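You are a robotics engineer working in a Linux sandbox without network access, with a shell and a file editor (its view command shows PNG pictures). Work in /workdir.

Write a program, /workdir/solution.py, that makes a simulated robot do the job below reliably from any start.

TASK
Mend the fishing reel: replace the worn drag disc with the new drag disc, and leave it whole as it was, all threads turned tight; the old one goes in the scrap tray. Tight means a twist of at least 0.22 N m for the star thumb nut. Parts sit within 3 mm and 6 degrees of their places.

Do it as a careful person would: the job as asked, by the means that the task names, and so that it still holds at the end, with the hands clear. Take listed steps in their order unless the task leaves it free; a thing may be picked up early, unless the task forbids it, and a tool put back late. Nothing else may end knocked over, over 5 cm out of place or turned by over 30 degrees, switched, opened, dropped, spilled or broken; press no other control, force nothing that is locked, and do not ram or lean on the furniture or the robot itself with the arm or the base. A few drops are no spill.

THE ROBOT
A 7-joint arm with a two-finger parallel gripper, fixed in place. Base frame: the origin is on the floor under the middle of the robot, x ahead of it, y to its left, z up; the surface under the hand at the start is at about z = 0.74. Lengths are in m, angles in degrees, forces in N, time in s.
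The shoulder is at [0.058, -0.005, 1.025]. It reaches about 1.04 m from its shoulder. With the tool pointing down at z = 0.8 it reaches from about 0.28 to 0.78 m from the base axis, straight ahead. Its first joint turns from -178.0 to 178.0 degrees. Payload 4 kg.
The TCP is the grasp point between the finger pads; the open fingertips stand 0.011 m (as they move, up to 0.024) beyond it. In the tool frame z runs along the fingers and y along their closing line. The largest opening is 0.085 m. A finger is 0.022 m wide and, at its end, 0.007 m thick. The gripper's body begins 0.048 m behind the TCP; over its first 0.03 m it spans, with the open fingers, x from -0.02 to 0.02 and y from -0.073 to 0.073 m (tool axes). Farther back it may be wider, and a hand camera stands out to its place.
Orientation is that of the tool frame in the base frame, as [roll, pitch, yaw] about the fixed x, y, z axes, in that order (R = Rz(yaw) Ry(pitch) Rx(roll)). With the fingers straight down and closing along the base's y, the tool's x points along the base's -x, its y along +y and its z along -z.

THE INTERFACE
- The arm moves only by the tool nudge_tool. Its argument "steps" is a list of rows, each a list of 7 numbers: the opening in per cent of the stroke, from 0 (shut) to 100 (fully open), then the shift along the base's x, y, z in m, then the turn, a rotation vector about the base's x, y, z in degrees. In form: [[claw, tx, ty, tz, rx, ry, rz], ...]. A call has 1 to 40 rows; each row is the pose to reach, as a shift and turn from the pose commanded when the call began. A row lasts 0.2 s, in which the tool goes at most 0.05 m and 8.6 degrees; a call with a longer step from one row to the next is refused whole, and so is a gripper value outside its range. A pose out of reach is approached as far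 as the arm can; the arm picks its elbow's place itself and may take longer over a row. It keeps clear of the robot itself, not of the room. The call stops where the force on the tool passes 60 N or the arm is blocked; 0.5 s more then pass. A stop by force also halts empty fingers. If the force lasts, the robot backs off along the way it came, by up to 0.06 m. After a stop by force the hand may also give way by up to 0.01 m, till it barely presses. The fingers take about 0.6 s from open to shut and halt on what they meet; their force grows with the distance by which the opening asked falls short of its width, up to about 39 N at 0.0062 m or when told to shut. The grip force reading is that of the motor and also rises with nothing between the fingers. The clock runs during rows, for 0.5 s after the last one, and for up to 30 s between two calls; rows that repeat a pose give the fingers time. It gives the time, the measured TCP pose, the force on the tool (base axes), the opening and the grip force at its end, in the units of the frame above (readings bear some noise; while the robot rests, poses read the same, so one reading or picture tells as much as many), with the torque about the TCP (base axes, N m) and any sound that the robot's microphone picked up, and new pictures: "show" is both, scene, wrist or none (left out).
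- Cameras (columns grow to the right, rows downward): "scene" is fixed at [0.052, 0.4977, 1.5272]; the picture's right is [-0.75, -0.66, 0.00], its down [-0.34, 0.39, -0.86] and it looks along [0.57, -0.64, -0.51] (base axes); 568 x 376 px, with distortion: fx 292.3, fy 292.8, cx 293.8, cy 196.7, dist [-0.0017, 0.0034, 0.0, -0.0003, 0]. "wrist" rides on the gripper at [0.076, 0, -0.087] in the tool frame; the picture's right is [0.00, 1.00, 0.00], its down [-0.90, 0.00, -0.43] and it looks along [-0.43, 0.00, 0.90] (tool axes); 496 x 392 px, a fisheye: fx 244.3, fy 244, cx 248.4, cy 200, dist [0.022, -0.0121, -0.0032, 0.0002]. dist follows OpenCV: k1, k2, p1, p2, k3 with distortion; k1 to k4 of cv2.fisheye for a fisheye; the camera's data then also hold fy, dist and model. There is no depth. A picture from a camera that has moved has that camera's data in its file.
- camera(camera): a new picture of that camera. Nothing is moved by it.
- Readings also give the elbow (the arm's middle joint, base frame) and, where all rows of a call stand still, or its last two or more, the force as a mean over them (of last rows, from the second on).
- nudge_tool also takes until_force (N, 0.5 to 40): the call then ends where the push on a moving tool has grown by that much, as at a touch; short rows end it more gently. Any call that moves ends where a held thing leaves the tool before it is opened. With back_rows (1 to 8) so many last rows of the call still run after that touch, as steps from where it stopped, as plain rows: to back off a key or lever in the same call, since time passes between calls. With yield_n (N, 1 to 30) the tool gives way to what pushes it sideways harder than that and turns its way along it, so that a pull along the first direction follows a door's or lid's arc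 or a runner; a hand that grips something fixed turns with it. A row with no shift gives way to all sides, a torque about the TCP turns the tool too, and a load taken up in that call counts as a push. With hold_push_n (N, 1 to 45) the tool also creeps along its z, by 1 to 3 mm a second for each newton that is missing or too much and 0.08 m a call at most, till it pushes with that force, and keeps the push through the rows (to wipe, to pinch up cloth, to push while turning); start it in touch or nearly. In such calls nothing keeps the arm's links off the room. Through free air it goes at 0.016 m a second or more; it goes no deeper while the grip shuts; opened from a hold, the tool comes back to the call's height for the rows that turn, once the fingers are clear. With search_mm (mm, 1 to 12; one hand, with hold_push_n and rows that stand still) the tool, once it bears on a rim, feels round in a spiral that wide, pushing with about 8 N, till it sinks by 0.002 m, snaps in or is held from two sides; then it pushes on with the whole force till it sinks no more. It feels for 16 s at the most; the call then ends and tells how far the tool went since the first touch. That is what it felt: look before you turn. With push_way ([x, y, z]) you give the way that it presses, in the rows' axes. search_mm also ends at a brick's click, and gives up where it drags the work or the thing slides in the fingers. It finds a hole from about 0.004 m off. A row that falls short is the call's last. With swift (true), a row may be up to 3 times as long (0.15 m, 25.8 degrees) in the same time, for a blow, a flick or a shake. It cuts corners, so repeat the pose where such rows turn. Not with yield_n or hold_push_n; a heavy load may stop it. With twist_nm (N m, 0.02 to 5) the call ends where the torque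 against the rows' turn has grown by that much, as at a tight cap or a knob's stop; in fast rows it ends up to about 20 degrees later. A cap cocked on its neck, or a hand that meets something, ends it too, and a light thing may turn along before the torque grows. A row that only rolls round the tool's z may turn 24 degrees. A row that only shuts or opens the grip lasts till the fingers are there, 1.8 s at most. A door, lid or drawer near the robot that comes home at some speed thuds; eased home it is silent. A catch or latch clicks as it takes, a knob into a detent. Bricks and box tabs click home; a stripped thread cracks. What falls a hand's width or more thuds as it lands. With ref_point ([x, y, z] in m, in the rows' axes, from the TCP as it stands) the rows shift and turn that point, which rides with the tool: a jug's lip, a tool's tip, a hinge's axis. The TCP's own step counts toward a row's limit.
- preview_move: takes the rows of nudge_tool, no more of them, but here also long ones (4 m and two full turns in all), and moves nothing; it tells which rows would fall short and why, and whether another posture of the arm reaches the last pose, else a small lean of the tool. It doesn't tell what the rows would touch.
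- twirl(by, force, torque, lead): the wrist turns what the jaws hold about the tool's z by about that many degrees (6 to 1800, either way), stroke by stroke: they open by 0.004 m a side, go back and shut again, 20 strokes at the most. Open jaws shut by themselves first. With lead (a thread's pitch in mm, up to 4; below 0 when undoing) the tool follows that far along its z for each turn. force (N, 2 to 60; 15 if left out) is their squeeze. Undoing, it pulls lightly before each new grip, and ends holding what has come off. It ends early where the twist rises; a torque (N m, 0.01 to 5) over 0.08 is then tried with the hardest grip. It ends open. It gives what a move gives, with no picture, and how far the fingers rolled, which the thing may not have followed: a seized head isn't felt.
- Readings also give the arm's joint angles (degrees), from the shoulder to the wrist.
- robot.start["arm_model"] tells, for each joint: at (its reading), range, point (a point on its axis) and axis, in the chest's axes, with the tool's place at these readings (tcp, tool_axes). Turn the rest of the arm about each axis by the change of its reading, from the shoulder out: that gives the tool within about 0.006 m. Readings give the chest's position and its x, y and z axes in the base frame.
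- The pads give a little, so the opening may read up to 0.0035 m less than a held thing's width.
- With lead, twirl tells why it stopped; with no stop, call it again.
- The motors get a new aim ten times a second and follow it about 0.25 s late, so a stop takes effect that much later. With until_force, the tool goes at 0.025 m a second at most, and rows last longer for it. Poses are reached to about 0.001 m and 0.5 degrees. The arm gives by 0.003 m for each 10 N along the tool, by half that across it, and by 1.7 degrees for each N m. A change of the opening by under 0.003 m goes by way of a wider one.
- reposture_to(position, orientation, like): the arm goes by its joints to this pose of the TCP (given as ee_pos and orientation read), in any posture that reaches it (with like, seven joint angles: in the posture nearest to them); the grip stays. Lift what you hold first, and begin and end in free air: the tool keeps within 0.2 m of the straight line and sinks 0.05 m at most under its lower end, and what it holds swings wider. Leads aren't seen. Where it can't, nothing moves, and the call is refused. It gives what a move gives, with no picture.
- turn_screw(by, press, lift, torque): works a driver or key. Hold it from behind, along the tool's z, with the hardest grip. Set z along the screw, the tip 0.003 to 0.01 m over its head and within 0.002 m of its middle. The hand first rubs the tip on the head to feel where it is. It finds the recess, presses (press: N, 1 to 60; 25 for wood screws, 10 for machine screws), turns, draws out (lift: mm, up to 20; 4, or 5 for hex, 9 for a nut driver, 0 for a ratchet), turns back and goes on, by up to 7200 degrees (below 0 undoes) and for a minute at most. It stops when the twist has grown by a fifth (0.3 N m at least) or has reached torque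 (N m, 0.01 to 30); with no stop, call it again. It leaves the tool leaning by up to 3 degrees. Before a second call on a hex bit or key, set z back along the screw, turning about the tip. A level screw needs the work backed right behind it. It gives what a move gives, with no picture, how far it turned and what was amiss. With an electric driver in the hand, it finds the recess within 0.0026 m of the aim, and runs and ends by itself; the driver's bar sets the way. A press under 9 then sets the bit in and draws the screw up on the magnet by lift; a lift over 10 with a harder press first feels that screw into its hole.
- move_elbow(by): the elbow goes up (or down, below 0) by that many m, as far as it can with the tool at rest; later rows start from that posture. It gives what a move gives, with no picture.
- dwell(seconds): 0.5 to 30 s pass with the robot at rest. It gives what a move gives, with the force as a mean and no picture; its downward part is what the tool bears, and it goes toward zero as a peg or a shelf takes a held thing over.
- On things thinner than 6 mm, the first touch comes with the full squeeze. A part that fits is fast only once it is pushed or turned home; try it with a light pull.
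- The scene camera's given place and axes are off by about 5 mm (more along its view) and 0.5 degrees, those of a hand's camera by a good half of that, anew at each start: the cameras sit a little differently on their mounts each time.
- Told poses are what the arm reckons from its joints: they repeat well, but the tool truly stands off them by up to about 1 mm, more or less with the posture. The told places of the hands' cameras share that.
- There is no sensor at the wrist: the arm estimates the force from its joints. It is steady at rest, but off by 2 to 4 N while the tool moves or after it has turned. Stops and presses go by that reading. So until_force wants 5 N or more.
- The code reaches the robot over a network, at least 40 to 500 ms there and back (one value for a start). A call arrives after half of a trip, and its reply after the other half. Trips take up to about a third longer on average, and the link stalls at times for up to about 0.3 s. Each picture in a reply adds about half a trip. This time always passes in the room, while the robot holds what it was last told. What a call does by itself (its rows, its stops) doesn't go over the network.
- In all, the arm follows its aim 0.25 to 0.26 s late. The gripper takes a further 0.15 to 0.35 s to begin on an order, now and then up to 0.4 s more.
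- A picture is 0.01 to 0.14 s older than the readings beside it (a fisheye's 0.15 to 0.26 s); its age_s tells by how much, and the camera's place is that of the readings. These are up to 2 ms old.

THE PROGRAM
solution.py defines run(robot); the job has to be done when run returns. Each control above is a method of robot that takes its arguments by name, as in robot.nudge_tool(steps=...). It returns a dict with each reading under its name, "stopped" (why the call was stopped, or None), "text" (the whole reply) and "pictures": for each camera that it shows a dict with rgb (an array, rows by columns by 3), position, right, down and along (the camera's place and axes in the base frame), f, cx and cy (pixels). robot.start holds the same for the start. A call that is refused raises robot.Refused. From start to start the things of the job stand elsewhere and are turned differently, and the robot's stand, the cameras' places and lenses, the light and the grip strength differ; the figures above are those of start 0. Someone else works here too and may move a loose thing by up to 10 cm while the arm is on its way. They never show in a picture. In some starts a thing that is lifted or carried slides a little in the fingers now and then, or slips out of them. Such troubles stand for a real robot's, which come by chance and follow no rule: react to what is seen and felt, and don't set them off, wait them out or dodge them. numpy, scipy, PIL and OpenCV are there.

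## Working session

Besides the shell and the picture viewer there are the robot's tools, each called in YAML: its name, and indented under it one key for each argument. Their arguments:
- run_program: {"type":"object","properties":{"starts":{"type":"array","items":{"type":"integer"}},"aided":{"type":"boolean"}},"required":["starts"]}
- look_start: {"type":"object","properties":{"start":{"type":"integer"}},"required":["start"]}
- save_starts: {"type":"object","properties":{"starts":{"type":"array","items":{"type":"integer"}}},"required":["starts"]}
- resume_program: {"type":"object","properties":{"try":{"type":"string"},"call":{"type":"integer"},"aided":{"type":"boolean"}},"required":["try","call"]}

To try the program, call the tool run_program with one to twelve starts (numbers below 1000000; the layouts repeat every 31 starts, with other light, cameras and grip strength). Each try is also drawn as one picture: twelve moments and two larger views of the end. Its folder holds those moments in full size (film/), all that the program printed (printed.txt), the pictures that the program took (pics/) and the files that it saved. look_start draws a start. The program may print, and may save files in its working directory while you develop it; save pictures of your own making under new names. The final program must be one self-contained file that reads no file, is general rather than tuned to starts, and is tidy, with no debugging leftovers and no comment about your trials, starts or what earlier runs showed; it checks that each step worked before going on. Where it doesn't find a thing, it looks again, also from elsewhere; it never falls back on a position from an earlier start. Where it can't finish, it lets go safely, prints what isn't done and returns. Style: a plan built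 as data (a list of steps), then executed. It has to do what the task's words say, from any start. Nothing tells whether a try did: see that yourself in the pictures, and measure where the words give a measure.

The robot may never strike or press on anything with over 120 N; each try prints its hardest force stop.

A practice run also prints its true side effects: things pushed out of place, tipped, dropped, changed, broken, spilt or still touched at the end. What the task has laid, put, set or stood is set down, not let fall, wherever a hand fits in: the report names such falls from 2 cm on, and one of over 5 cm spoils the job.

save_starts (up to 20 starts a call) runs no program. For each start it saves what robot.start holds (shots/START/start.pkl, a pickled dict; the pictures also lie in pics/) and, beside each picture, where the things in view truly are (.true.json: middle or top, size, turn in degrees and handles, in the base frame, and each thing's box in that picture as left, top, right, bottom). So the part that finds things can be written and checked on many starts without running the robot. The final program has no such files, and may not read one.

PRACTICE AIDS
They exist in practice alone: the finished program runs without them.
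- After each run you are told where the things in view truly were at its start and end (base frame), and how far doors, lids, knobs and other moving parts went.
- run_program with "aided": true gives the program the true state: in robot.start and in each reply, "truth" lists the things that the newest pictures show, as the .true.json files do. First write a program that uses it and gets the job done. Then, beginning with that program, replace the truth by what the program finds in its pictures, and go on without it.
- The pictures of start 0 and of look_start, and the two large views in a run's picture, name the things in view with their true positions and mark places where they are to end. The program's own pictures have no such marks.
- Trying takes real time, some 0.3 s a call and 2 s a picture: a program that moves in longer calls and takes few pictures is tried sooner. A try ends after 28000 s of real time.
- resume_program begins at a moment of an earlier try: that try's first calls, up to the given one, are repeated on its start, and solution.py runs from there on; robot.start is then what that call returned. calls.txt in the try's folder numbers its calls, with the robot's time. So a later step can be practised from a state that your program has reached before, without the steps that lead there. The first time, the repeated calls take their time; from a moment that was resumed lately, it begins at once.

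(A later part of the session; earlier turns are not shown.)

```bash
cd /workdir; cat src/a_geometry.py src/b_things.py
```

```text
"""Mend the fishing reel: replace its worn drag disc with the new one.

The job is the list PLAN at the end of this file. Every step checks its own
result, and is tried again from what is then seen and felt if that check fails.
Lengths are in metres and angles in degrees, in the base frame.
"""
from contextlib import suppress
from dataclasses import dataclass, replace
from functools import cache
from itertools import product

import cv2
import numpy as np
from scipy.optimize import least_squares
from scipy.spatial.transform import Rotation

TABLE = 0.74        # height of the table top
CARRY = 0.895       # TCP height at which a held part clears the reel
OVERHEAD = 1.08     # TCP height at which the hand clears all on the table
UP = np.array([0.0, 0.0, 1.0])


class Mishap(Exception):
    """A step did not work this time."""


# ---------------------------------------------------------------- geometry

def wrap(angle, period=360.0):
    return (angle + period / 2) % period - period / 2


def bearing(vector):
    return np.degrees(np.arctan2(vector[1], vector[0]))


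def along(yaw):
    return np.array([np.cos(np.radians(yaw)), np.sin(np.radians(yaw)), 0.0])


def apart(a, b):
    """Distance as seen from above."""
    return np.linalg.norm((np.asarray(a) - b)[..., :2], axis=-1)


def turn(x, y, z):
    """The matrix of a rotation vector."""
    return cv2.Rodrigues(np.radians([x, y, z]))[0]


def lattice(centre, z, half, cell):
    """A level square of points: x grows along a row and y from row to row."""
    steps = np.arange(-round(half / cell), round(half / cell) + 1) * cell
    x, y = np.meshgrid(centre[0] + steps, centre[1] + steps)
    return np.dstack([x, y, np.full_like(x, z)])


def round_kernel(radius):
    size = 2 * round(radius) + 1
    return cv2.getStructuringElement(cv2.MORPH_ELLIPSE, (size, size))


def drum(radius, foot, top, x=0.0, sides=20):
    """The corners of an upright cylinder."""
    return np.array([radius * along(360 * k / sides) + [x, 0, z]
                     for k in range(sides) for z in (foot, top)])


def block(xs, ys, zs):
    """The points of a box, from the values that x, y and z take."""
    return np.array(list(product(xs, ys, zs)))


class Pose:
    """A place, a turn about the upright, and then a lean about a level axis."""

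    def __init__(self, place, yaw=0.0, lean=(0.0, 0.0)):
        self.place = np.array(place, float)
        self.yaw = float(yaw)
        self.lean = np.array(lean, float)
        self.axes = turn(*self.lean, 0.0) @ turn(0.0, 0.0, self.yaw)

    @classmethod
    def from_numbers(cls, numbers):
        return cls(numbers[:3], numbers[3], numbers[4:])

    @classmethod
    def from_axes(cls, place, axes, yaw_near):
        tilt = np.degrees(np.arccos(np.clip(axes[2, 2], -1, 1)))
        lean = tilt * along(bearing(axes[:, 2]) + 90)
        yaw = bearing(turn(*-lean) @ axes[:, 0])
        return cls(place, yaw_near + wrap(yaw - yaw_near), lean[:2])

    @property
    def numbers(self):
        return np.array([*self.place, self.yaw, *self.lean])

    @property
    def tilt(self):
        return abs(wrap(np.linalg.norm(self.lean)))

    def spread(self, points):
        """Points given in this pose's frame, in the base frame."""
        return np.asarray(points) @ self.axes.T + self.place

    def shifted(self, by):
        return Pose(self.place + by, self.yaw, self.lean)

    def at_height(self, z):
        return self.shifted((z - self.place[2]) * UP)

    def turned_over(self):
        lean = (np.linalg.norm(self.lean) - 180) * along(bearing(self.lean))
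        return Pose(self.place, self.yaw, lean[:2])


# -------------------------------------------------------------- the things

# A colour is a range of log(red / green), of log(green / blue) and of
# log(green), each counted from the value that the table has in that picture.
TABLE_BLUE = ((-0.25, 0.13), (-0.20, 0.13), (-1.20, 9.0))
SPOOL_BLUE = ((-9.0, -0.20), (-9.0, -0.20), (-9.0, 9.0))
BROWN = ((0.45, 0.95), (0.42, 0.95), (-0.75, 0.25))
RED = ((0.78, 9.0), (-0.15, 0.72), (-9.0, 9.0))
BRASS = ((0.28, 1.05), (0.82, 9.0), (-9.0, 9.0))
SILVER = ((0.10, 0.50), (0.10, 0.52), (-0.60, 9.0))
TAN = ((0.22, 0.80), (0.38, 1.05), (0.0, 9.0))
SOOT = ((0.12, 0.80), (0.10, 0.85), (-9.0, -0.35))

# The fixed parts of the reel, from the table under its spindle, with x toward
# the line guide.
BOARD = block((-0.066, 0.098), (-0.066, 0.066), (0.0, 0.020))
BRACKETS = tuple(block((-0.012, 0.012), (side * 0.066, side * 0.089), (0.0, 0.006))
                 for side in (-1, 1))
GUIDE = block((0.060, 0.083), (-0.034, 0.034), (0.020, 0.044))
FRAME = drum(0.058, 0.020, 0.036)
SPOOL = drum(0.050, 0.036, 0.063)
KNOBS = tuple(drum(0.008, 0.063, 0.084, x) for x in (-0.039, 0.039))
HUB = drum(0.012, 0.063, 0.071)
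SPINDLE = drum(0.004, 0.071, 0.117)
REEL = ((BRACKETS, SILVER), ((BOARD,), BROWN), ((FRAME,), SOOT), ((GUIDE,), SILVER),
        ((SPOOL,), SPOOL_BLUE), ((*KNOBS, HUB, SPINDLE), SILVER))
REEL_MARKS = (
    (SILVER, block((-0.039, 0.039), (0.0,), (0.084,))),
    (SPOOL_BLUE, block((-0.017, 0.017), (-0.040, 0.040), (0.063,))),
    (BROWN, block((-0.057, 0.065, 0.088), (-0.056, 0.056), (0.020,))),
)
DOTS = np.array([0.036 * along(a) + 0.063 * UP for a in (-135, -90, -45, 45, 90, 135)])
DOT_RADIUS = 0.0048
SPOOL_TOP = TABLE + 0.063
THREAD_START = TABLE + 0.100    # the nut's foot before it has caught the thread
PITCH = 0.0012
TRAY_FLOOR = TABLE + 0.004


@dataclass(frozen=True, eq=False)
class Thing:
    name: str
    colour: tuple
    solids: tuple               # convex pieces, about the middle of the thing
    rests: tuple = (0,)         # the tilts, as far as they differ, at which it can lie
    seat: float = 0.0           # height of its foot in the whole reel
    width: float = 0.0          # between the fingers
    hold: float = 0.0           # height of the TCP over its foot when it is held
    is_round: bool = True

    @property
    def corners(self):
        return np.vstack(self.solids)

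    @property
    def radius(self):
        return apart(self.corners, 0.0).max()

    @property
    def height(self):
        return 2 * self.corners[:, 2].max()

    @property
    def girth(self):
        """How far over its middle it is widest."""
        return self.corners[apart(self.corners, 0.0) > 0.9 * self.radius, 2].mean()

    def foot(self, pose):
        return pose.spread(self.corners)[:, 2].min()

    def resting(self, pose, level):
        """This pose, raised or lowered till the thing's lowest point is at a level."""
        return pose.shifted((level - self.foot(pose)) * UP)


WASHER = (drum(0.0185, -0.0045, 0.0045),)
FLANGED_HUB = (drum(0.0185, -0.0065, -0.0025), drum(0.0118, -0.0025, 0.0065))
STAR = (drum(0.010, -0.006, 0.006),
        *(block((-0.023, 0.023), (-0.0027, 0.0027), (-0.002, 0.006)) @ turn(0.0, 0.0, angle)
          for angle in (0.0, 60.0, 120.0)))
THIMBLE = (np.vstack([drum(0.008, -0.0075, 0.0058), drum(0.0063, 0.0058, 0.0075)]),)
CAP = Thing("spindle cap", RED, THIMBLE, rests=(0, 90, 135, 180),
            seat=TABLE + 0.109, width=0.016, hold=0.0265)
NUT = Thing("star thumb nut", BRASS, STAR, rests=(0, 90, 180),
            seat=TABLE + 0.093, width=0.0435, hold=0.024, is_round=False)
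PLATE = Thing("pressure plate", SILVER, FLANGED_HUB, rests=(0, 127, 180),
              seat=TABLE + 0.080, width=0.024, hold=0.030)
WORN_DISC = Thing("worn drag disc", SOOT, WASHER, rests=(0, 90),
                  seat=TABLE + 0.071, width=0.0372, hold=0.025)
NEW_DISC = Thing("new drag disc", TAN, WASHER, rests=(0, 90),
                 seat=TABLE + 0.071, width=0.0372, hold=0.025)
TRAY = Thing("scrap tray", RED, (block((-0.0575, 0.0575), (-0.045, 0.045), (-0.011, 0.011)),),
             is_round=False)
TRAY_INSIDE = block((-0.050, 0.050), (-0.037, 0.037), (-0.007,))
```

```bash
cd /workdir; cat src/c_vision.py
```

```text
# ------------------------------------------------------------------ vision

class Lens:
    """A camera's geometry, corrected by a shift, a turn and a zoom of its mount."""

    def __init__(self, picture, mount):
        axes = np.array([picture["right"], picture["down"], picture["along"]])
        self.picture = picture
        self.eye = picture["position"] + mount[:3] @ axes
        self.axes = turn(*mount[3:6]) @ axes
        self.focal = np.array([picture["f"], picture.get("fy", picture["f"])]) * (1 + mount[6])
        self.centre = np.array([picture["cx"], picture["cy"]])

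    def project(self, points):
        seen = (points - self.eye) @ self.axes.T
        off_axis = np.hypot(seen[..., 0], seen[..., 1]) + 1e-12
        if self.picture.get("model") == "fisheye":
            angle = np.arctan2(off_axis, seen[..., 2])
            k1, k2, k3, k4 = self.picture["dist"]
            a2 = np.minimum(angle * angle, 1.7)
            spread = angle * (1 + a2 * (k1 + a2 * (k2 + a2 * (k3 + a2 * k4))))
        else:
            spread = off_axis / np.maximum(seen[..., 2], 1e-3)
        return seen[..., :2] * (spread / off_axis)[..., None] * self.focal + self.centre

    def sample(self, image, points):
        """What an image shows at a lattice of points; zero outside it."""
        return cv2.remap(image, self.project(points).astype(np.float32), None, cv2.INTER_LINEAR)


class View(Lens):
    """A picture. From the row `hand_row` down, the hand may hide the table."""

    def __init__(self, picture, mount, hand_row):
        super().__init__(picture, mount)
        self.hand_row = hand_row
        self.rgb = picture["rgb"].astype(np.float32)
        red, green, blue = cv2.split(np.log(cv2.GaussianBlur(self.rgb, (0, 0), 0.7) + 8))
        tones = np.dstack([red - green, green - blue, green])
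        bluish = (abs(blue - red - 0.65) < 0.35) & (abs(green - 4.5) < 0.75)
        self.tones = tones - np.median(tones[bluish] if bluish.any() else tones[0], axis=0)

    def match(self, colour):
        """Per pixel: 1 for this colour, 0.3 for its hue alone, -1 for others, 0 if hidden."""
        low, high = np.array(colour, np.float32).T
        inside = np.minimum(self.tones - low, high - self.tones) / 0.08
        evidence = np.clip(inside, np.float32([-1, -1, 0.3]), 1).min(axis=2)
        evidence[self.hand_row:] = 0
        return evidence


def fill_hull(image, pixels, value):
    hull = cv2.convexHull(np.round(16 * np.clip(pixels, -2000, 2000)).astype(np.int32))
    cv2.fillConvexPoly(image, hull, value, shift=4)


def peaks(score, spacing, least):
    """Rows and columns of the local maxima of a map, the highest first."""
    found = np.argwhere((score == cv2.dilate(score, round_kernel(spacing))) & (score > least))
    return sorted(map(tuple, found), key=lambda cell: -score[cell])


def reel_hints(view):
    """Places where a picture shows the spool's blue together with the board's brown."""
    cell = 0.005
    points = lattice((0.3, 0.0), TABLE + 0.05, 0.9, cell)

    def share(colour, blur):
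        seen = (view.sample(view.match(colour), points) > 0.35).astype(np.float32)
        return cv2.GaussianBlur(seen, (0, 0), blur / cell)

    in_reach = abs(apart(points, 0.0) - 0.58) < 0.3
    score = share(SPOOL_BLUE, 0.03) * np.minimum(share(BROWN, 0.05), 0.05) * in_reach
    return [points[cell] for cell in peaks(score, 20, 0.002)[:2]]


def recognise_reel(view, near):
    """The reel's rough pose from the colours of its knobs, spool and board, or None."""
    cell, half = 0.002, 0.24
    layers = []
    for colour, marks in REEL_MARKS:
        seen = view.sample(view.match(colour), lattice(near, TABLE + marks[0, 2], half, cell))
        layers.append((cv2.GaussianBlur(np.maximum(seen, 0), (0, 0), 0.003 / cell), marks))
    points = lattice(near, TABLE, half, cell).reshape(-1, 3)
    best, reel = 0.25, None
    for yaw in np.arange(0.0, 360.0, 3.0):
        score = 1.0
        for layer, marks in layers:
            offsets = np.round(Pose((0, 0, 0), yaw).spread(marks) / cell).astype(int)
            score *= np.mean([np.roll(layer, (-y, -x), (0, 1)) for x, y, _ in offsets], axis=0)
        if score.max() > best:
            best, reel = score.max(), Pose(points[score.argmax()], yaw)
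    return reel


def find_dots(view, reel, within):
    """The spool's dots that are seen whole: their places, and those in the reel's frame."""
    cell = 0.0005
    points = lattice(reel.place, SPOOL_TOP, 0.06, cell)
    red, _, blue = cv2.split(view.sample(view.rgb, points))
    shade = np.sqrt(np.maximum(blue - red, 0) + 10)
    on_spool = (view.sample(view.match(SPOOL_BLUE), points) > 0).astype(np.float32)
    radii = apart(lattice((0, 0), 0, 0.007, cell), 0.0)
    window, rim = radii < 0.007, abs(radii - 0.0065) < 0.0005
    dot = np.clip((radii - DOT_RADIUS) / 0.0015, -0.5, 0.5)
    dot = window * (dot - dot[window].mean()) / dot[window].std()

    def mean(image, weights):
        return cv2.filter2D(image, -1, weights / np.count_nonzero(weights))

    def summit(before, at, after):
        return cell * (before - after) / (2 * min(before - 2 * at + after, -1e-6))

    variance = mean(shade ** 2, window) - mean(shade, window) ** 2
    likeness = mean(shade, dot) / np.sqrt(np.maximum(variance, 0.1))
    whole = mean(on_spool, rim) > 0.9
    dots = np.array([
        points[i, j] + [summit(*likeness[i, j - 1:j + 2]), summit(*likeness[i - 1:i + 2, j]), 0]
        for i, j in peaks(np.pad(likeness[1:-1, 1:-1], 1), 7, 0.72) if whole[i, j]
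    ]).reshape(-1, 3)
    gaps = apart(dots[:, None], reel.spread(DOTS))
    near = gaps.min(axis=1) < within
    return dots[near], DOTS[gaps.argmin(axis=1)[near]]


def calibrate(views, reel):
    """The camera's mount and the reel's pose that explain the dots in all views."""
    sights = []
    for view in views:
        dots, own = find_dots(view, reel, 0.013)
        sights.append((view.picture, view.project(dots), own))
    if sum(len(own) >= 3 for _, _, own in sights) < len(views) - 2:
        raise Mishap("too few of the spool's dots were seen")
    doubt = np.array([0.003] * 3 + [0.3] * 3 + [0.002] + [0.01] * 2 + [5.0])

    def unpack(values):
        return values[:7], Pose(reel.place + [*values[7:9], 0], reel.yaw + values[9])

    def errors(values):
        mount, pose = unpack(values)
        pixels = [Lens(picture, mount).project(pose.spread(own)) - seen
                  for picture, seen, own in sights]
        return np.r_[np.vstack(pixels).ravel() / 0.25, values / doubt]

    best = least_squares(errors, np.zeros(10), x_scale=doubt, loss="soft_l1")
    if np.median(abs(best.fun)) > 3:
        raise Mishap("the views of the reel disagree")
    return unpack(best.x)


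def ring_brightness(views, pose, middles, radius):
    """The log of the red that views show all round circles, which are given in a pose's frame."""
    points = pose.spread(middles[:, None] + drum(radius, 0.0, 0.0))
    return np.mean([view.sample(np.log(view.rgb[..., 0] + 8), points) for view in views], axis=0)


def bore_darkness(view, cap):
    """By how much the middle of the cap's foot is darker than every side of its rim."""
    middles = lattice((0, 0), -CAP.height / 2, 0.0015, 0.0005).reshape(-1, 3)
    inner, outer = (ring_brightness([view], cap, middles, radius) for radius in (0.001, 0.005))
    return (np.percentile(outer, 25, axis=1) - inner.mean(axis=1)).max()


def cap_in_tray(views, tray):
    """In the red tray the red cap shows by the shade all round it. Returns a pose, or None."""
    middles = block(np.arange(-0.046, 0.047, 0.001), np.arange(-0.035, 0.036, 0.001), (0.005,))
    inner, outer = (ring_brightness(views, tray, middles, radius) for radius in (0.005, 0.0095))
    shade = np.percentile(inner - outer, 15, axis=1)
    pose = CAP.resting(Pose(tray.spread(middles[shade.argmax()])), TRAY_FLOOR)
    return pose if shade.max() > 0.14 else None


def hub_step(views, nut):
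    """How far the top of the nut's hub stands over that of its arms."""
    def height(inner, outer):
        def agreement(z):
            points = lattice(nut.place, z, outer, 0.0005)
            ring = (apart(points, nut.place) >= inner) & (apart(points, nut.place) < outer)
            return np.corrcoef([view.sample(view.rgb, points)[ring] @ [1, 0, -1]
                                for view in views]).sum()
        return max(nut.place[2] + np.arange(-0.004, 0.012, 0.0002), key=agreement)

    return height(0.0, 0.008) - height(0.012, 0.027)


class Outline:
    """Fits the outline of a thing to the evidence for its colour in some views."""
    SIZE = 160
    STRIDES = np.diag([0.003, 0.003, 0.004, 12.0, 16.0, 16.0])
    SLIDE, RISE, TUMBLE = (0, 1), (0, 1, 2), (0, 1, 2, 4, 5)

    def __init__(self, thing, sights, near):
        self.thing = thing
        self.views = [view for view, _ in sights]
        self.splits = np.cumsum([len(solid) for solid in thing.solids])[:-1]
        self.patches = []
        per_metre = self.SIZE / (2 * thing.radius + 0.045)
        self.fringe = round_kernel(0.006 * per_metre)
        for view, evidence in sights:
            zoom = per_metre * np.linalg.norm(near - view.eye) / view.focal[0]
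            shift = self.SIZE / 2 - zoom * view.project(near)
            patch = cv2.warpAffine(evidence, np.c_[zoom * np.eye(2), shift], (self.SIZE,) * 2)
            patch = cv2.GaussianBlur(patch, (0, 0), 0.0012 * per_metre)
            self.patches.append((view, zoom, shift, patch))

    def shapes(self, pose):
        corners = pose.spread(self.thing.corners)
        for view, zoom, shift, patch in self.patches:
            shape = np.zeros(patch.shape, np.float32)
            for pixels in np.split(view.project(corners) * zoom + shift, self.splits):
                fill_hull(shape, pixels, 1)
            yield shape, patch

    def score(self, pose):
        return sum((shape * patch).sum() for shape, patch in self.shapes(pose))

    def overlap(self, pose):
        """From 0 to 1: how well the outline and the patch of colour agree."""
        both = either = sure = 0
        for shape, patch in self.shapes(pose):
            both += shape[patch > 0].sum()
            sure += shape[patch > 0.4].sum()
            either += (shape * np.clip(-3 * patch, 0.4, 1))[patch <= 0].sum()
            either += (cv2.dilate(shape, self.fringe) - shape)[patch > 0.4].sum()
        return min(both, 2 * sure) / max(both + either, 1)

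    def contrast(self, pose):
        """Up to 2: by how much the evidence inside the outline passes that just outside it."""
        return np.mean([cv2.mean(patch, np.uint8(shape))[0]
                        - cv2.mean(patch, np.uint8(cv2.dilate(shape, self.fringe) - shape))[0]
                        for shape, patch in self.shapes(pose)])

    def fit(self, pose, freedom):
        """Climb from a pose to the best one, changing only some of its numbers."""
        strides = self.STRIDES[[*freedom] if self.thing.is_round else [*freedom, 3]]
        best = self.score(pose)
        for scale in (1, 1 / 2, 1 / 4, 1 / 8, 1 / 24):
            improved = True
            while improved:
                improved = False
                for stride in np.vstack([strides, -strides]):
                    trial = Pose.from_numbers(pose.numbers + scale * stride)
                    score = self.score(trial)
                    if score > best:
                        pose, best, improved = trial, score, True
        return pose

    def best(self, poses, freedom):
        return max((self.fit(pose, freedom) for pose in poses), key=self.score)
```

```bash
cd /workdir; cat src/d_arm.py
```

```text
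# ------------------------------------------------------------ arm and hand

# A pose of the hand has its z toward the wrist and its x away from the camera.
OPEN = 0.085
CAMERA_BEHIND = 0.076
WRIST = 0.31 * UP
REACH = (0.29, 0.715)           # of the wrist from the shoulder
LEAN_RANGE = (-40.0, 70.0)      # of a hand at the table: camera down, camera up


def tip_reach(gap):
    """How far the fingertips stand beyond the TCP."""
    return np.interp(gap, (0.02, 0.04, 0.05, 0.06, 0.072, OPEN),
                     (0.0243, 0.0231, 0.0215, 0.0194, 0.016, 0.0114))


@cache
def hand_points(gap):
    """Points all over the fingers, the gripper's body, the camera and the wrist."""
    def span(low, high, step):
        return np.linspace(low, high, int(np.ceil((high - low) / step)) + 1)

    tip, pad = -tip_reach(gap), gap / 2
    boxes = (((-0.011, 0.011), (pad, pad + 0.007), (tip, tip + 0.016), 0.004),
             ((-0.011, 0.011), (pad, pad + 0.015), (tip + 0.02, tip + 0.036), 0.006),
             ((-0.020, 0.020), (pad, pad + 0.032), (tip + 0.04, 0.048), 0.01),
             ((-0.020, 0.020), (0.0, 0.073), (0.048, 0.078), 0.01),
             ((-0.040, 0.040), (0.0, 0.060), (0.080, 0.140), 0.02),
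             ((-0.105, -0.045), (0.0, 0.030), (0.068, 0.130), 0.012),
             ((-0.055, 0.055), (0.0, 0.055), (0.150, 0.360), 0.03))
    half = np.vstack([block(*(span(*ends, step) for ends in box)) for *box, step in boxes])
    return np.vstack([half, half * [1, -1, 1]])


class Arm:
    """Moves the hand to absolute poses, by keeping track of the one last commanded."""

    def __init__(self, robot):
        self.robot = robot
        start = robot.start
        self.gap = min(OPEN, start["finger_gap"])
        self.shoulder = start["chest position"] + np.dot(start["arm_model"]["point"][1],
                                                         start["chest axes"])
        self.reading = self.aim = self.commanded = None
        self.begin_at(start)

    def begin_at(self, reading):
        self.reading = reading
        self.aim = Pose(reading["ee_pos"], self.yaw_by_joint)
        self.aim = self.commanded = self.pose

    @property
    def yaw_by_joint(self):
        """The yaw that the last joint gives an upright hand in the arm's usual posture."""
        return bearing(self.reading["ee_pos"]) + 180 + self.reading["joint angles"][6]

    @property
    def twisted(self):
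        """Whether the hand stands upright, but with the shoulder or the wrist flipped."""
        shoulder = self.reading["joint angles"][0] - bearing(self.aim.place - self.shoulder)
        return self.aim.tilt < 2 and max(abs(shoulder), abs(self.aim.yaw - self.yaw_by_joint)) > 100

    @property
    def pose(self):
        tool = Rotation.from_euler("xyz", self.reading["orientation"], degrees=True).as_matrix()
        return Pose.from_axes(self.reading["ee_pos"], tool * [-1, 1, -1], self.aim.yaw)

    @staticmethod
    def unwound(pose):
        """The same pose, counted so that the last joint is within half a turn of its middle."""
        middle = bearing(pose.place) + 180
        return Pose(pose.place, middle + wrap(pose.yaw - middle), pose.lean)

    def reaches(self, pose):
        stretch = np.linalg.norm(pose.spread(WRIST) - self.shoulder)
        roll = abs(wrap(pose.yaw - bearing(pose.place) - 180))
        return REACH[0] < stretch < REACH[1] and roll < 165 - pose.tilt / 2

    @staticmethod
    def strain(pose):
        """The cost of fingers that point outward, which brings the hand in line with the forearm."""
        return 100 * max(0.0, -pose.axes[:, 2] @ along(bearing(pose.place)))

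    def drawn_in(self, pose):
        """An upright pose, moved toward the robot if it lies too far out."""
        wrist = pose.spread(WRIST) - self.shoulder
        excess = apart(wrist, 0.0) - np.sqrt((REACH[1] - 0.01) ** 2 - wrist[2] ** 2)
        return pose.shifted(-max(excess, 0.0) * along(bearing(wrist)))

    def move(self, goal, gap=None, step=0.03, swing=8.0, rest=0, **stops):
        """Go straight to a pose. Tells whether it got there without a stop."""
        self.gap = self.gap if gap is None else gap
        begin = self.aim
        way = goal.numbers - begin.numbers
        rows = max(np.linalg.norm(way[:3]) / step, (abs(way[3]) + np.linalg.norm(way[4:])) / swing)
        rows = max(1, int(np.ceil(rows - 1e-6)))
        path = [Pose.from_numbers(begin.numbers + way * min(row / rows, 1))
                for row in range(1, rows + rest + 1)]
        per_call = min(40, int(175 / max(abs(way[3]) / rows, 1)))
        for first in range(0, len(path), per_call):
            leg = path[first:first + per_call]
            self.reading = self.robot.nudge_tool(steps=[self.row(pose) for pose in leg], **stops)
            if self.reading["stopped"] or "out of reach" in self.reading["text"]:
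                self.aim = leg[len(leg) // 2]
                self.aim = self.commanded = self.stopping_pose(begin, way)
                return False
            self.aim = self.commanded = leg[-1]
        return True

    def row(self, pose):
        swing = Rotation.from_matrix(pose.axes @ self.commanded.axes.T).as_rotvec(degrees=True)
        return np.r_[100 * self.gap / OPEN, pose.place - self.commanded.place, swing].tolist()

    def stopping_pose(self, begin, way):
        """After a touch the robot holds a pose on its line; else the one that it is in."""
        if "row's line" not in self.reading["text"] or abs(way[3:]).max() > 0.5:
            return self.pose
        line = way[:3] / max(np.linalg.norm(way[:3]), 1e-9)
        return begin.shifted(line * (line @ (self.pose.place - begin.place)))

    def trim(self, share):
        """In free air, let the next move make up for a share of the present error."""
        error = self.pose.numbers - self.commanded.numbers
        self.commanded = Pose.from_numbers(self.commanded.numbers + share * error)


# --------------------------------------------------------------- the table

class TableMap:
    """What stands on the table round the reel, as a grid of heights."""
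    CELL, HALF = 0.002, 0.56

    def __init__(self, reel):
        self.reel = reel
        self.points = lattice(reel.place, TABLE, self.HALF, self.CELL)
        self.bare = np.zeros(self.points.shape[:2], np.uint8)
        self.ground = self.tall = self.heights = self.free = None
        self.widened = {}

    def cells(self, points):
        return (points[..., :2] - self.points[0, 0, :2]) / self.CELL

    def read(self, grid, points):
        cells = np.clip(np.round(self.cells(points)).astype(int), 0, len(grid) - 1)
        return grid[cells[..., 1], cells[..., 0]]

    def kernel(self, radius):
        return round_kernel(radius / self.CELL)

    def learn(self, view):
        self.bare |= view.sample(view.match(TABLE_BLUE), self.points) > 0.2

    def update(self, things):
        """Draw the reel and these things; large areas never seen bare count as tall."""
        self.ground = np.full(self.bare.shape, TABLE, np.float32)
        solids = [self.reel.spread(solid) for group, _ in REEL for solid in group]
        solids += [pose.spread(solid) for thing, pose in things.items() if thing is not TRAY
                   for solid in thing.solids]
        solids.sort(key=lambda solid: solid[:, 2].max())
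        if TRAY in things:
            solids = [things[TRAY].spread(TRAY.corners), things[TRAY].spread(TRAY_INSIDE), *solids]
        for solid in solids:
            fill_hull(self.ground, self.cells(solid), solid[:, 2].max())

        covered = (self.ground > TABLE + 0.001).astype(np.uint8)
        bare = cv2.morphologyEx(self.bare, cv2.MORPH_CLOSE, self.kernel(0.006))
        known = cv2.morphologyEx(bare, cv2.MORPH_OPEN, self.kernel(0.01))
        labels = cv2.connectedComponents(known | cv2.dilate(covered, self.kernel(0.03)))[1]
        known = labels == self.read(labels, self.reel.place)
        _, labels, stats, _ = cv2.connectedComponentsWithStats((~known).astype(np.uint8))
        large = stats[labels, cv2.CC_STAT_AREA] * self.CELL ** 2 > 0.02
        robot_side = (self.points - self.reel.place) @ along(bearing(self.reel.place)) < -0.25
        self.tall = ~known & large & ~robot_side
        self.free = bare & known & (1 - covered)
        self.heights = np.where(self.tall, np.float32(OVERHEAD - 0.06), self.ground)
        self.widened = {}

    def clear(self, points, margin):
        """Whether points are over all things, and over all within a margin beside them."""
        if margin not in self.widened:
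            self.widened[margin] = cv2.dilate(self.heights, self.kernel(margin))
        return bool((points[:, 2] > self.read(self.widened[margin], points)).all())

    def parking_spots(self):
        """Costs and places of bare spots; roomy ones near the reel cost least."""
        room = cv2.distanceTransform(self.free, cv2.DIST_L2, 5)[::8, ::8] * self.CELL
        points = self.points[::8, ::8]
        from_base, from_reel = apart(points, 0.0), apart(points, self.reel.place)
        cost = 200 * from_reel + 50 * from_base + 600 * np.maximum(0.075 - room, 0)
        usable = (room > 0.04) & (abs(from_base - 0.54) < 0.17) & (from_reel < 0.32)
        return list(zip(cost[usable], points[usable]))


@dataclass
class Grasp:
    hand: Pose          # where the hand closes
    width: float        # what the fingers should then read
    opening: float      # their gap before and after
    pitch: float = 0.0  # of the hand against the part's axis
    square: bool = True  # the part is held as it must be to go on the spindle


def possible_grasps(part, pose):
    """Every way to hold a part that lies in this pose, with its cost."""
    for spin in np.arange(0.0, 360.0, 15.0 if part.is_round else 60.0):
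        hand = Pose(pose.spread((part.hold - part.height / 2) * UP), pose.yaw + spin, pose.lean)
        for aside, higher in product((0.0, -0.006, 0.006), (0.0, 0.002)):
            cost = 3000 * abs(aside) + 6000 * higher + 0.008 * hand.tilt ** 2
            yield (cost, Pose(hand.spread([aside, 0, higher]), hand.yaw, hand.lean), part.width,
                   0.0, aside == higher == pose.tilt == 0)
        for pitch in (*range(-160, -19, 10), *range(20, 161, 10)):
            axes = hand.axes @ turn(0.0, 0.0, 90.0) @ turn(0.0, float(pitch), 0.0)
            leaning = Pose.from_axes(pose.spread(part.girth * UP), axes, 0.0)
            if leaning.tilt > LEAN_RANGE[1] + 1:
                continue
            to_set_down = np.clip(pitch, *LEAN_RANGE)
            for aside, depth in product((0.0, -0.004, 0.004, -0.008, 0.008), (0.006, 0.004, 0.002)):
                cost = (35 + 3 * abs(pitch - to_set_down) + 1500 * abs(aside) - 3000 * depth
                        + 0.008 * (leaning.tilt ** 2 + to_set_down ** 2) + 20)
                place = leaning.spread([aside, 0, tip_reach(2 * part.radius) - depth])
                yield cost, Pose(place, leaning.yaw, leaning.lean), 2 * part.radius, pitch, False
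    for spin, side, short in product(np.arange(0.0, 360.0, 15.0), (-90.0, 90.0), (-0.002, 0.004)):
        hand = Pose.from_axes(pose.place, pose.axes @ turn(0, 0, spin) @ turn(side, 0, 0), 0.0)
        if hand.tilt < 50:
            hand = hand.shifted((tip_reach(part.height) + short) * hand.axes[:, 2])
            yield 300 + 0.02 * hand.tilt ** 2 + 3000 * short, hand, part.height, 0.0, False
```

```bash
cd /workdir; sed -n 1,330p src/e_mender.py
```

```text
# -------------------------------------------------------------- the skills

MARGINS = ((0.012, 0), (0.006, 6), (0.003, 14), (0.0, 50))     # beside the hand, with costs
SLACKS = ((0.016, 0), (0.008, 10))                             # of the open fingers, with costs
FEELING = ((0, 0), (1.8, 0), (-1.8, 0), (0, 1.5), (0, -1.5), (3.6, 0), (-3.6, 0))   # mm
LOOKOUTS = block((-0.22, 0.0, 0.15), (0.0, -0.36, 0.36), (0.12,))      # in the reel's frame
TOUCH = 5.0         # N
PRESS = 16.0        # N, to snap the cap home
TIGHT = 0.40        # N m, well over the least that counts
WRIST_GIVE = 1.7    # degrees for each N m
BORE_DOUBT = 0.40   # the darkness of an end of the cap that may or may not be its bore


class Mender:
    """The robot's skills, and what it believes about the things."""

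    def __init__(self, robot):
        self.robot = robot
        self.arm = Arm(robot)
        self.mount = np.zeros(7)
        self.reel = self.table = None
        self.where = {}             # the last known pose of each thing
        self.lost = set()           # things that must be searched for
        self.held = self.grasp = self.in_hand = None
        self.setbacks = 0           # failed tries at the present step
        self.dice = np.random.default_rng(0)

    # ---- what is believed

    def seated(self, part, yaw=0.0):
        return Pose(self.reel.place, yaw).at_height(part.seat + part.height / 2)

    def on_spindle(self, part):
        return (part is not self.held and part not in self.lost
                and apart(self.where[part].place, self.reel.place) < 0.005)

    def in_tray(self, part):
        tray = self.where[TRAY]
        offset = (self.where[part].place - tray.place) @ tray.axes
        return (abs(offset[:2]) < TRAY_INSIDE[-1, :2]).all() and self.foot(part) < TRAY_FLOOR + 0.004

    def foot(self, part):
        return part.foot(self.where[part])

    def over_spindle(self, z):
        """The hand on the reel's axis, with its fingers across the line of the knobs."""
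        return self.arm.unwound(Pose(self.reel.place, self.reel.yaw + 180)).at_height(z)

    def others(self, but=None):
        """The things that lie or sit in known places."""
        return {thing: pose for thing, pose in self.where.items()
                if thing not in (*self.lost, self.held, but)}

    def redraw(self, without=None):
        self.table.update(self.others(without))

    # ---- moving

    def move(self, goal, **options):
        """Tells whether the hand got there; raises if what it held has slipped out."""
        arrived = self.arm.move(goal, **options)
        slipped = "left the tool" in self.arm.reading["text"]
        if self.held and (slipped or self.arm.reading["finger_gap"] < 0.004):
            part, self.held = self.held, None
            self.where[part] = self.arm.aim.at_height(TABLE)
            self.lost.add(part)
            raise Mishap(f"the {part.name} slipped out of the fingers")
        if self.held and abs(self.arm.reading["finger_gap"] - self.grasp.width) > 0.0025:
            self.grasp.square = False
        return arrived

    def go(self, goal, **options):
        """A move on which nothing should be met."""
        for _ in range(3):
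            if not self.move(goal, **options):
                break
            if np.linalg.norm(self.arm.pose.place - goal.place) < 0.004:
                return self.arm.trim(0.3)
            self.arm.trim(1.0)
        raise Mishap(f"the arm did not arrive ({self.arm.reading['stopped'] or 'out of reach'})")

    def feel(self, goal, force=TOUCH):
        """A slow move; tells whether something was touched."""
        return not self.move(goal, step=0.0012, until_force=force)

    def untwist(self):
        """Bring the arm into its usual posture, high over the near side of the table."""
        way = bearing(self.arm.aim.place - self.arm.shoulder)
        home = Pose(self.arm.shoulder + 0.4 * along(way), self.arm.aim.yaw).at_height(1.11)
        self.go(self.arm.drawn_in(self.arm.aim.at_height(OVERHEAD)))
        self.go(home)
        self.arm.begin_at(self.robot.reposture_to(
            position=home.place.tolist(), orientation=[180, 0, way], like=[way, 13, 0, 80, 0, 87, 0]))

    def travel(self, goal, gap=None, lowest=CARRY):
        """Rise, cross at the lowest height at which the way is clear, and sink to the goal."""
        if self.arm.twisted:
            self.untwist()
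        begin, goal = self.arm.aim, self.arm.unwound(goal)
        points = hand_points(max(self.arm.gap, gap or 0.0)) - 0.005 * UP
        lowest = max(lowest, goal.place[2])
        heights = [z for z in (lowest, CARRY, 0.93) if z >= lowest]
        way = [Pose.from_numbers(numbers) for numbers in np.linspace(begin.numbers, goal.numbers, 30)]
        level = next((z for z in heights if all(self.table.clear(pose.at_height(z).spread(points), 0.012)
                                                for pose in way)), OVERHEAD)
        ends = [begin.at_height(level), goal.at_height(level)]
        if level == OVERHEAD:
            ends = [self.arm.drawn_in(pose) for pose in ends]
        if level > begin.place[2] + 0.002:
            self.go(ends[0])
        if level > goal.place[2] + 0.002:
            self.go(ends[1], gap=gap)
        self.go(goal, gap=gap, rest=2)

    def release(self):
        """Open the fingers and draw them back along their length."""
        self.held = None
        self.arm.move(self.arm.aim, gap=self.grasp.opening)
        self.arm.move(self.arm.aim.shifted(0.02 * self.arm.aim.axes[:, 2]), step=0.01)

    def rise(self):
        if self.arm.aim.place[2] < CARRY - 0.002:
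            self.go(self.arm.aim.at_height(CARRY), rest=2)

    # ---- looking

    def look(self):
        picture = self.robot.camera(camera="wrist")["pictures"]["wrist"]
        view = View(picture, self.mount, int(picture["cy"]) + (4 if self.held else 26))
        if self.table:
            self.table.learn(view)
        return view

    def above(self, place, yaw, z):
        """The pose of the hand that puts its camera over a place."""
        pose = Pose(place + CAMERA_BEHIND * along(yaw), yaw).at_height(z)
        return self.arm.unwound(self.arm.drawn_in(pose))

    def sight(self, thing, view):
        """A view with its evidence for a thing, less what the known things explain as well."""
        known = [(self.reel, *group) for group in REEL]
        known += [(pose, other.solids, other.colour) for other, pose in self.others(thing).items()]
        known.sort(key=lambda entry: entry[0].spread(np.vstack(entry[1]))[:, 2].mean()
                   - 0.01 * (entry[1] is TRAY.solids))
        evidence = view.match(thing.colour)
        explained = np.full_like(evidence, -1)
        for pose, solids, colour in known:
            cover = np.zeros(evidence.shape, np.uint8)
            for solid in solids:
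                fill_hull(cover, view.project(pose.spread(solid)), 1)
            match = cv2.dilate(view.match(colour), round_kernel(1))
            explained[cover > 0] = -1
            explained = np.maximum(explained, np.where(cv2.dilate(cover, round_kernel(3)), match, -1))
        evidence[(evidence > 0) & (explained > evidence - 0.1)] = -0.1
        return view, evidence

    def confirm(self, thing, within):
        """Look whether a thing lies near where it should. Returns its pose as seen."""
        believed = self.where[thing]
        outline = Outline(thing, [self.sight(thing, self.look())], believed.place)
        pose = outline.best([Pose(believed.place, believed.yaw + more) for more in (0, -20, 20)]
                            if not thing.is_round else [believed], Outline.SLIDE)
        if outline.overlap(pose) < 0.45 or apart(pose.place, believed.place) > within:
            self.lost.add(thing)
            raise Mishap(f"the {thing.name} is not where it should be")
        return pose

    def look_from(self, choices):
        """Views from the first of some groups of poses for all of which the hand has room."""
        self.redraw()
        for stations in choices:
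            if all(self.arm.reaches(hand) and self.table.clear(hand.spread(hand_points(OPEN)), 0.012)
                   for hand in stations):
                for hand in stations:
                    self.travel(hand, gap=None if self.held else OPEN, lowest=hand.place[2])
                    yield self.look()
                return

    def look_round(self, place):
        """Three views of a place, from as low as is safe and from the side away from the reel."""
        def stations(z, yaw):
            return [self.above(Pose(place, yaw).spread([back, aside, 0]), yaw, z)
                    for back, aside in ((-0.06, 0.08), (0.01, 0.0), (-0.06, -0.08))]

        beside_reel = 0.02 < apart(place, self.reel.place) < 0.14
        best_yaw = bearing(self.reel.place - place) if beside_reel else self.reel.yaw + 180
        return self.look_from(stations(z, best_yaw + more)
                              for z in (0.84, CARRY, 0.95, OVERHEAD) if z > place[2] + 0.08
                              for more in (0, 30, -30, 60, -60, 90, -90, 135, -135, 180))

    def sight_bore(self, cap):
        """How plainly the cap shows its bore where this pose has it; a hidden end counts as so-so."""
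        outward = -cap.axes[:, 2]
        if outward[2] > -0.3:
            yaw = bearing(-outward) if outward[2] < 0.95 else self.arm.aim.yaw
            for view in self.look_from([self.above(cap.place + 0.11 * outward, yaw + more, cap.place[2] + up)]
                                       for up in (0.045, 0.08, 0.115, 0.15) for more in (0, 12, -12, 90, -90)):
                view.hand_row = len(view.rgb)
                outline = Outline(CAP, [self.sight(CAP, view)], cap.place)
                return bore_darkness(view, outline.fit(cap, Outline.SLIDE))
        return BORE_DOUBT

    def likely_places(self, thing, sights, near):
        """Places, on the table or on what stands there, where the views agree on a thing."""
        cell = 0.002
        core = round_kernel(0.7 * thing.radius / cell).astype(np.float32)
        whole = round_kernel(1.7 * thing.radius / cell).astype(np.float32)
        self.redraw()
        support = cv2.dilate(self.table.ground, self.table.kernel(0.016)) * ~self.table.tall
        scores, levels = [], []
        for z in TABLE + np.arange(0.007, 0.015 if thing is TRAY else 0.125, 0.011):
            points = lattice(near, z, 0.26, cell)
            seen = np.mean([view.sample(np.maximum(evidence, 0), points)
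                            for view, evidence in sights], axis=0) ** 2
            score = cv2.filter2D(seen, -1, core / core.sum()) - cv2.filter2D(seen, -1, whole / whole.sum())
            scores.append(score * (z < self.table.read(support, points) + 0.022))
            levels.append(points)
        level = np.argmax(scores, axis=0)
        return [levels[level[cell]][cell] for cell in peaks(np.max(scores, axis=0), 8, 0.06)[:4]]

    def matches(self, thing, lookout):
        """Look round a place. Returns the contrast, outline and rough pose of all that may fit."""
        sights = [self.sight(thing, view) for view in self.look_round(lookout)]
        yaws = self.where[thing].yaw + np.arange(0, 1 if thing.is_round else 180, 45)
        found = []
        for place in self.likely_places(thing, sights, lookout) if sights else ():
            outline = Outline(thing, sights, place)
            rough = outline.best([Pose(place, yaw) for yaw in yaws], Outline.TUMBLE)
            if outline.overlap(rough) > 0.4:
                found.append((outline.contrast(rough), outline, rough))
        return sorted(found, key=lambda match: -match[0])

    def convincing(self, outline, pose):
        """On the open table a part stands out more plainly than on or beside known things."""
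        near = apart(self.table.points, pose.place) < outline.thing.radius + 0.01
        in_the_open = outline.thing is not TRAY and self.table.ground[near].max() < TABLE + 0.001
        return outline.overlap(pose) > 0.6 and outline.contrast(pose) > (1.2 if in_the_open else 0.7)

    def spindle_pose(self, outline, rough):
        """How a part sits on the spindle: on its seat, or higher."""
        seen = outline.fit(Pose(rough.place, rough.yaw), Outline.RISE)
        seated = self.seated(outline.thing, seen.yaw)
        sits_high = seen.place[2] > seated.place[2] + 0.005
        return seated.at_height(seen.place[2]) if sits_high else seated

    def resting_pose(self, outline, rough):
        """How a thing lies: on one of its faces, or propped up by what is near it."""
        thing, place = outline.thing, rough.place
        near = apart(self.table.points, place) < thing.radius + 0.004
        levels = [TABLE] if thing is TRAY else np.unique(self.table.ground[near].round(4))

        def settled(pose):
            foot = thing.foot(pose) - 0.003     # blur makes a thing look larger, and so nearer
            return thing.resting(pose, min(levels, key=lambda level: abs(level - foot)))

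        yaws = rough.yaw + np.arange(0, 1 if thing.is_round else 60, 20)
        leans = [tilt * along(way)[:2] for tilt in thing.rests
                 for way in (range(0, 360, 10) if tilt % 180 else (0,))]
        pose = outline.best([settled(Pose(place, *angles)) for angles in product(yaws, leans)],
                            Outline.SLIDE)
        if len(levels) > 1:
            free = outline.best([Pose(place, rough.yaw + way / 3, tilt * along(way)[:2])
                                 for tilt, way in product((30, 90, 150), range(0, 360, 60))],
                                Outline.TUMBLE)
            if 0.93 * outline.score(free) > outline.score(pose):
                if abs(free.tilt - 90) > 83:
                    free = Pose(free.place, free.yaw,
                                180 * round(free.tilt / 180) * along(bearing(free.lean))[:2])
                pose = thing.resting(free, max(TABLE, thing.foot(free) - 0.001))
        if thing.is_round and pose.tilt:
            pose = Pose(pose.place, bearing(pose.lean) + 90, pose.lean)
        return self.way_up(thing, pose, outline.views)

    def way_up(self, thing, pose, views):
        """Decide between a pose and its reverse where their outlines are much alike."""
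        if thing is CAP:
            return max(pose, pose.turned_over(), key=self.sight_bore)
        upward = pose.turned_over() if pose.tilt > 90 else pose
        if thing is NUT and upward.tilt == 0:
            return upward.turned_over() if hub_step(views, pose) > 0.0027 else upward
        return pose if 180 in thing.rests else upward

    def follow_leads(self, thing):
        """Look where a thing was last and all round the reel, and closer at whatever may be it."""
        leads = [(0.7, place) for place in (self.where[thing].place, *self.reel.spread(LOOKOUTS))]
        visited = []

        def among(places, place):
            return np.linalg.norm(places - place, axis=-1).min() < 0.015 + thing.radius

        while leads and len(visited) < 25:
            visited.append(max(leads, key=lambda lead: lead[0])[1])
            for contrast, outline, rough in self.matches(thing, visited[-1]):
                if among(visited[-1], rough.place) and self.convincing(outline, rough):
                    if apart(rough.place, self.reel.place) < 0.005:
                        return self.spindle_pose(outline, rough)
                    return self.resting_pose(outline, rough)
                leads.append((contrast, rough.place))
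            leads = [lead for lead in leads if lead[0] > 0.45 and not among(visited, lead[1])]
        return None

    def search(self, thing):
        """Find a thing if it is lost. The cap has the tray's colour, so that is found first."""
        if thing not in self.lost:
            return
        if thing is CAP:
            self.lost.add(TRAY)
            self.search(TRAY)
        pose = self.follow_leads(thing)
        if pose is None and thing is CAP:
            views = list(self.look_round(self.where[TRAY].place))
            pose = views and cap_in_tray(views, self.where[TRAY])
        if not pose:
            raise Mishap(f"the {thing.name} was not found")
        self.where[thing] = pose
        self.lost.remove(thing)

    def sight_spindle(self):
        """Measure the reel's axis anew, in the posture in which the hand works on it."""
        self.travel(self.above(self.reel.place, self.reel.yaw + 180, CARRY))
        dots, own = find_dots(self.look(), self.reel, 0.004)
        if len(dots) >= 3:
            self.reel = self.reel.shifted(np.mean(dots - self.reel.spread(own), axis=0))

    # ---- gripping and setting down

    def dislike(self, hand):
        """A pose's cost to the arm. After setbacks chance has a share, so that others get tried."""
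        return self.arm.strain(hand) + 25 * max(self.setbacks - 1, 0) * self.dice.random()
```

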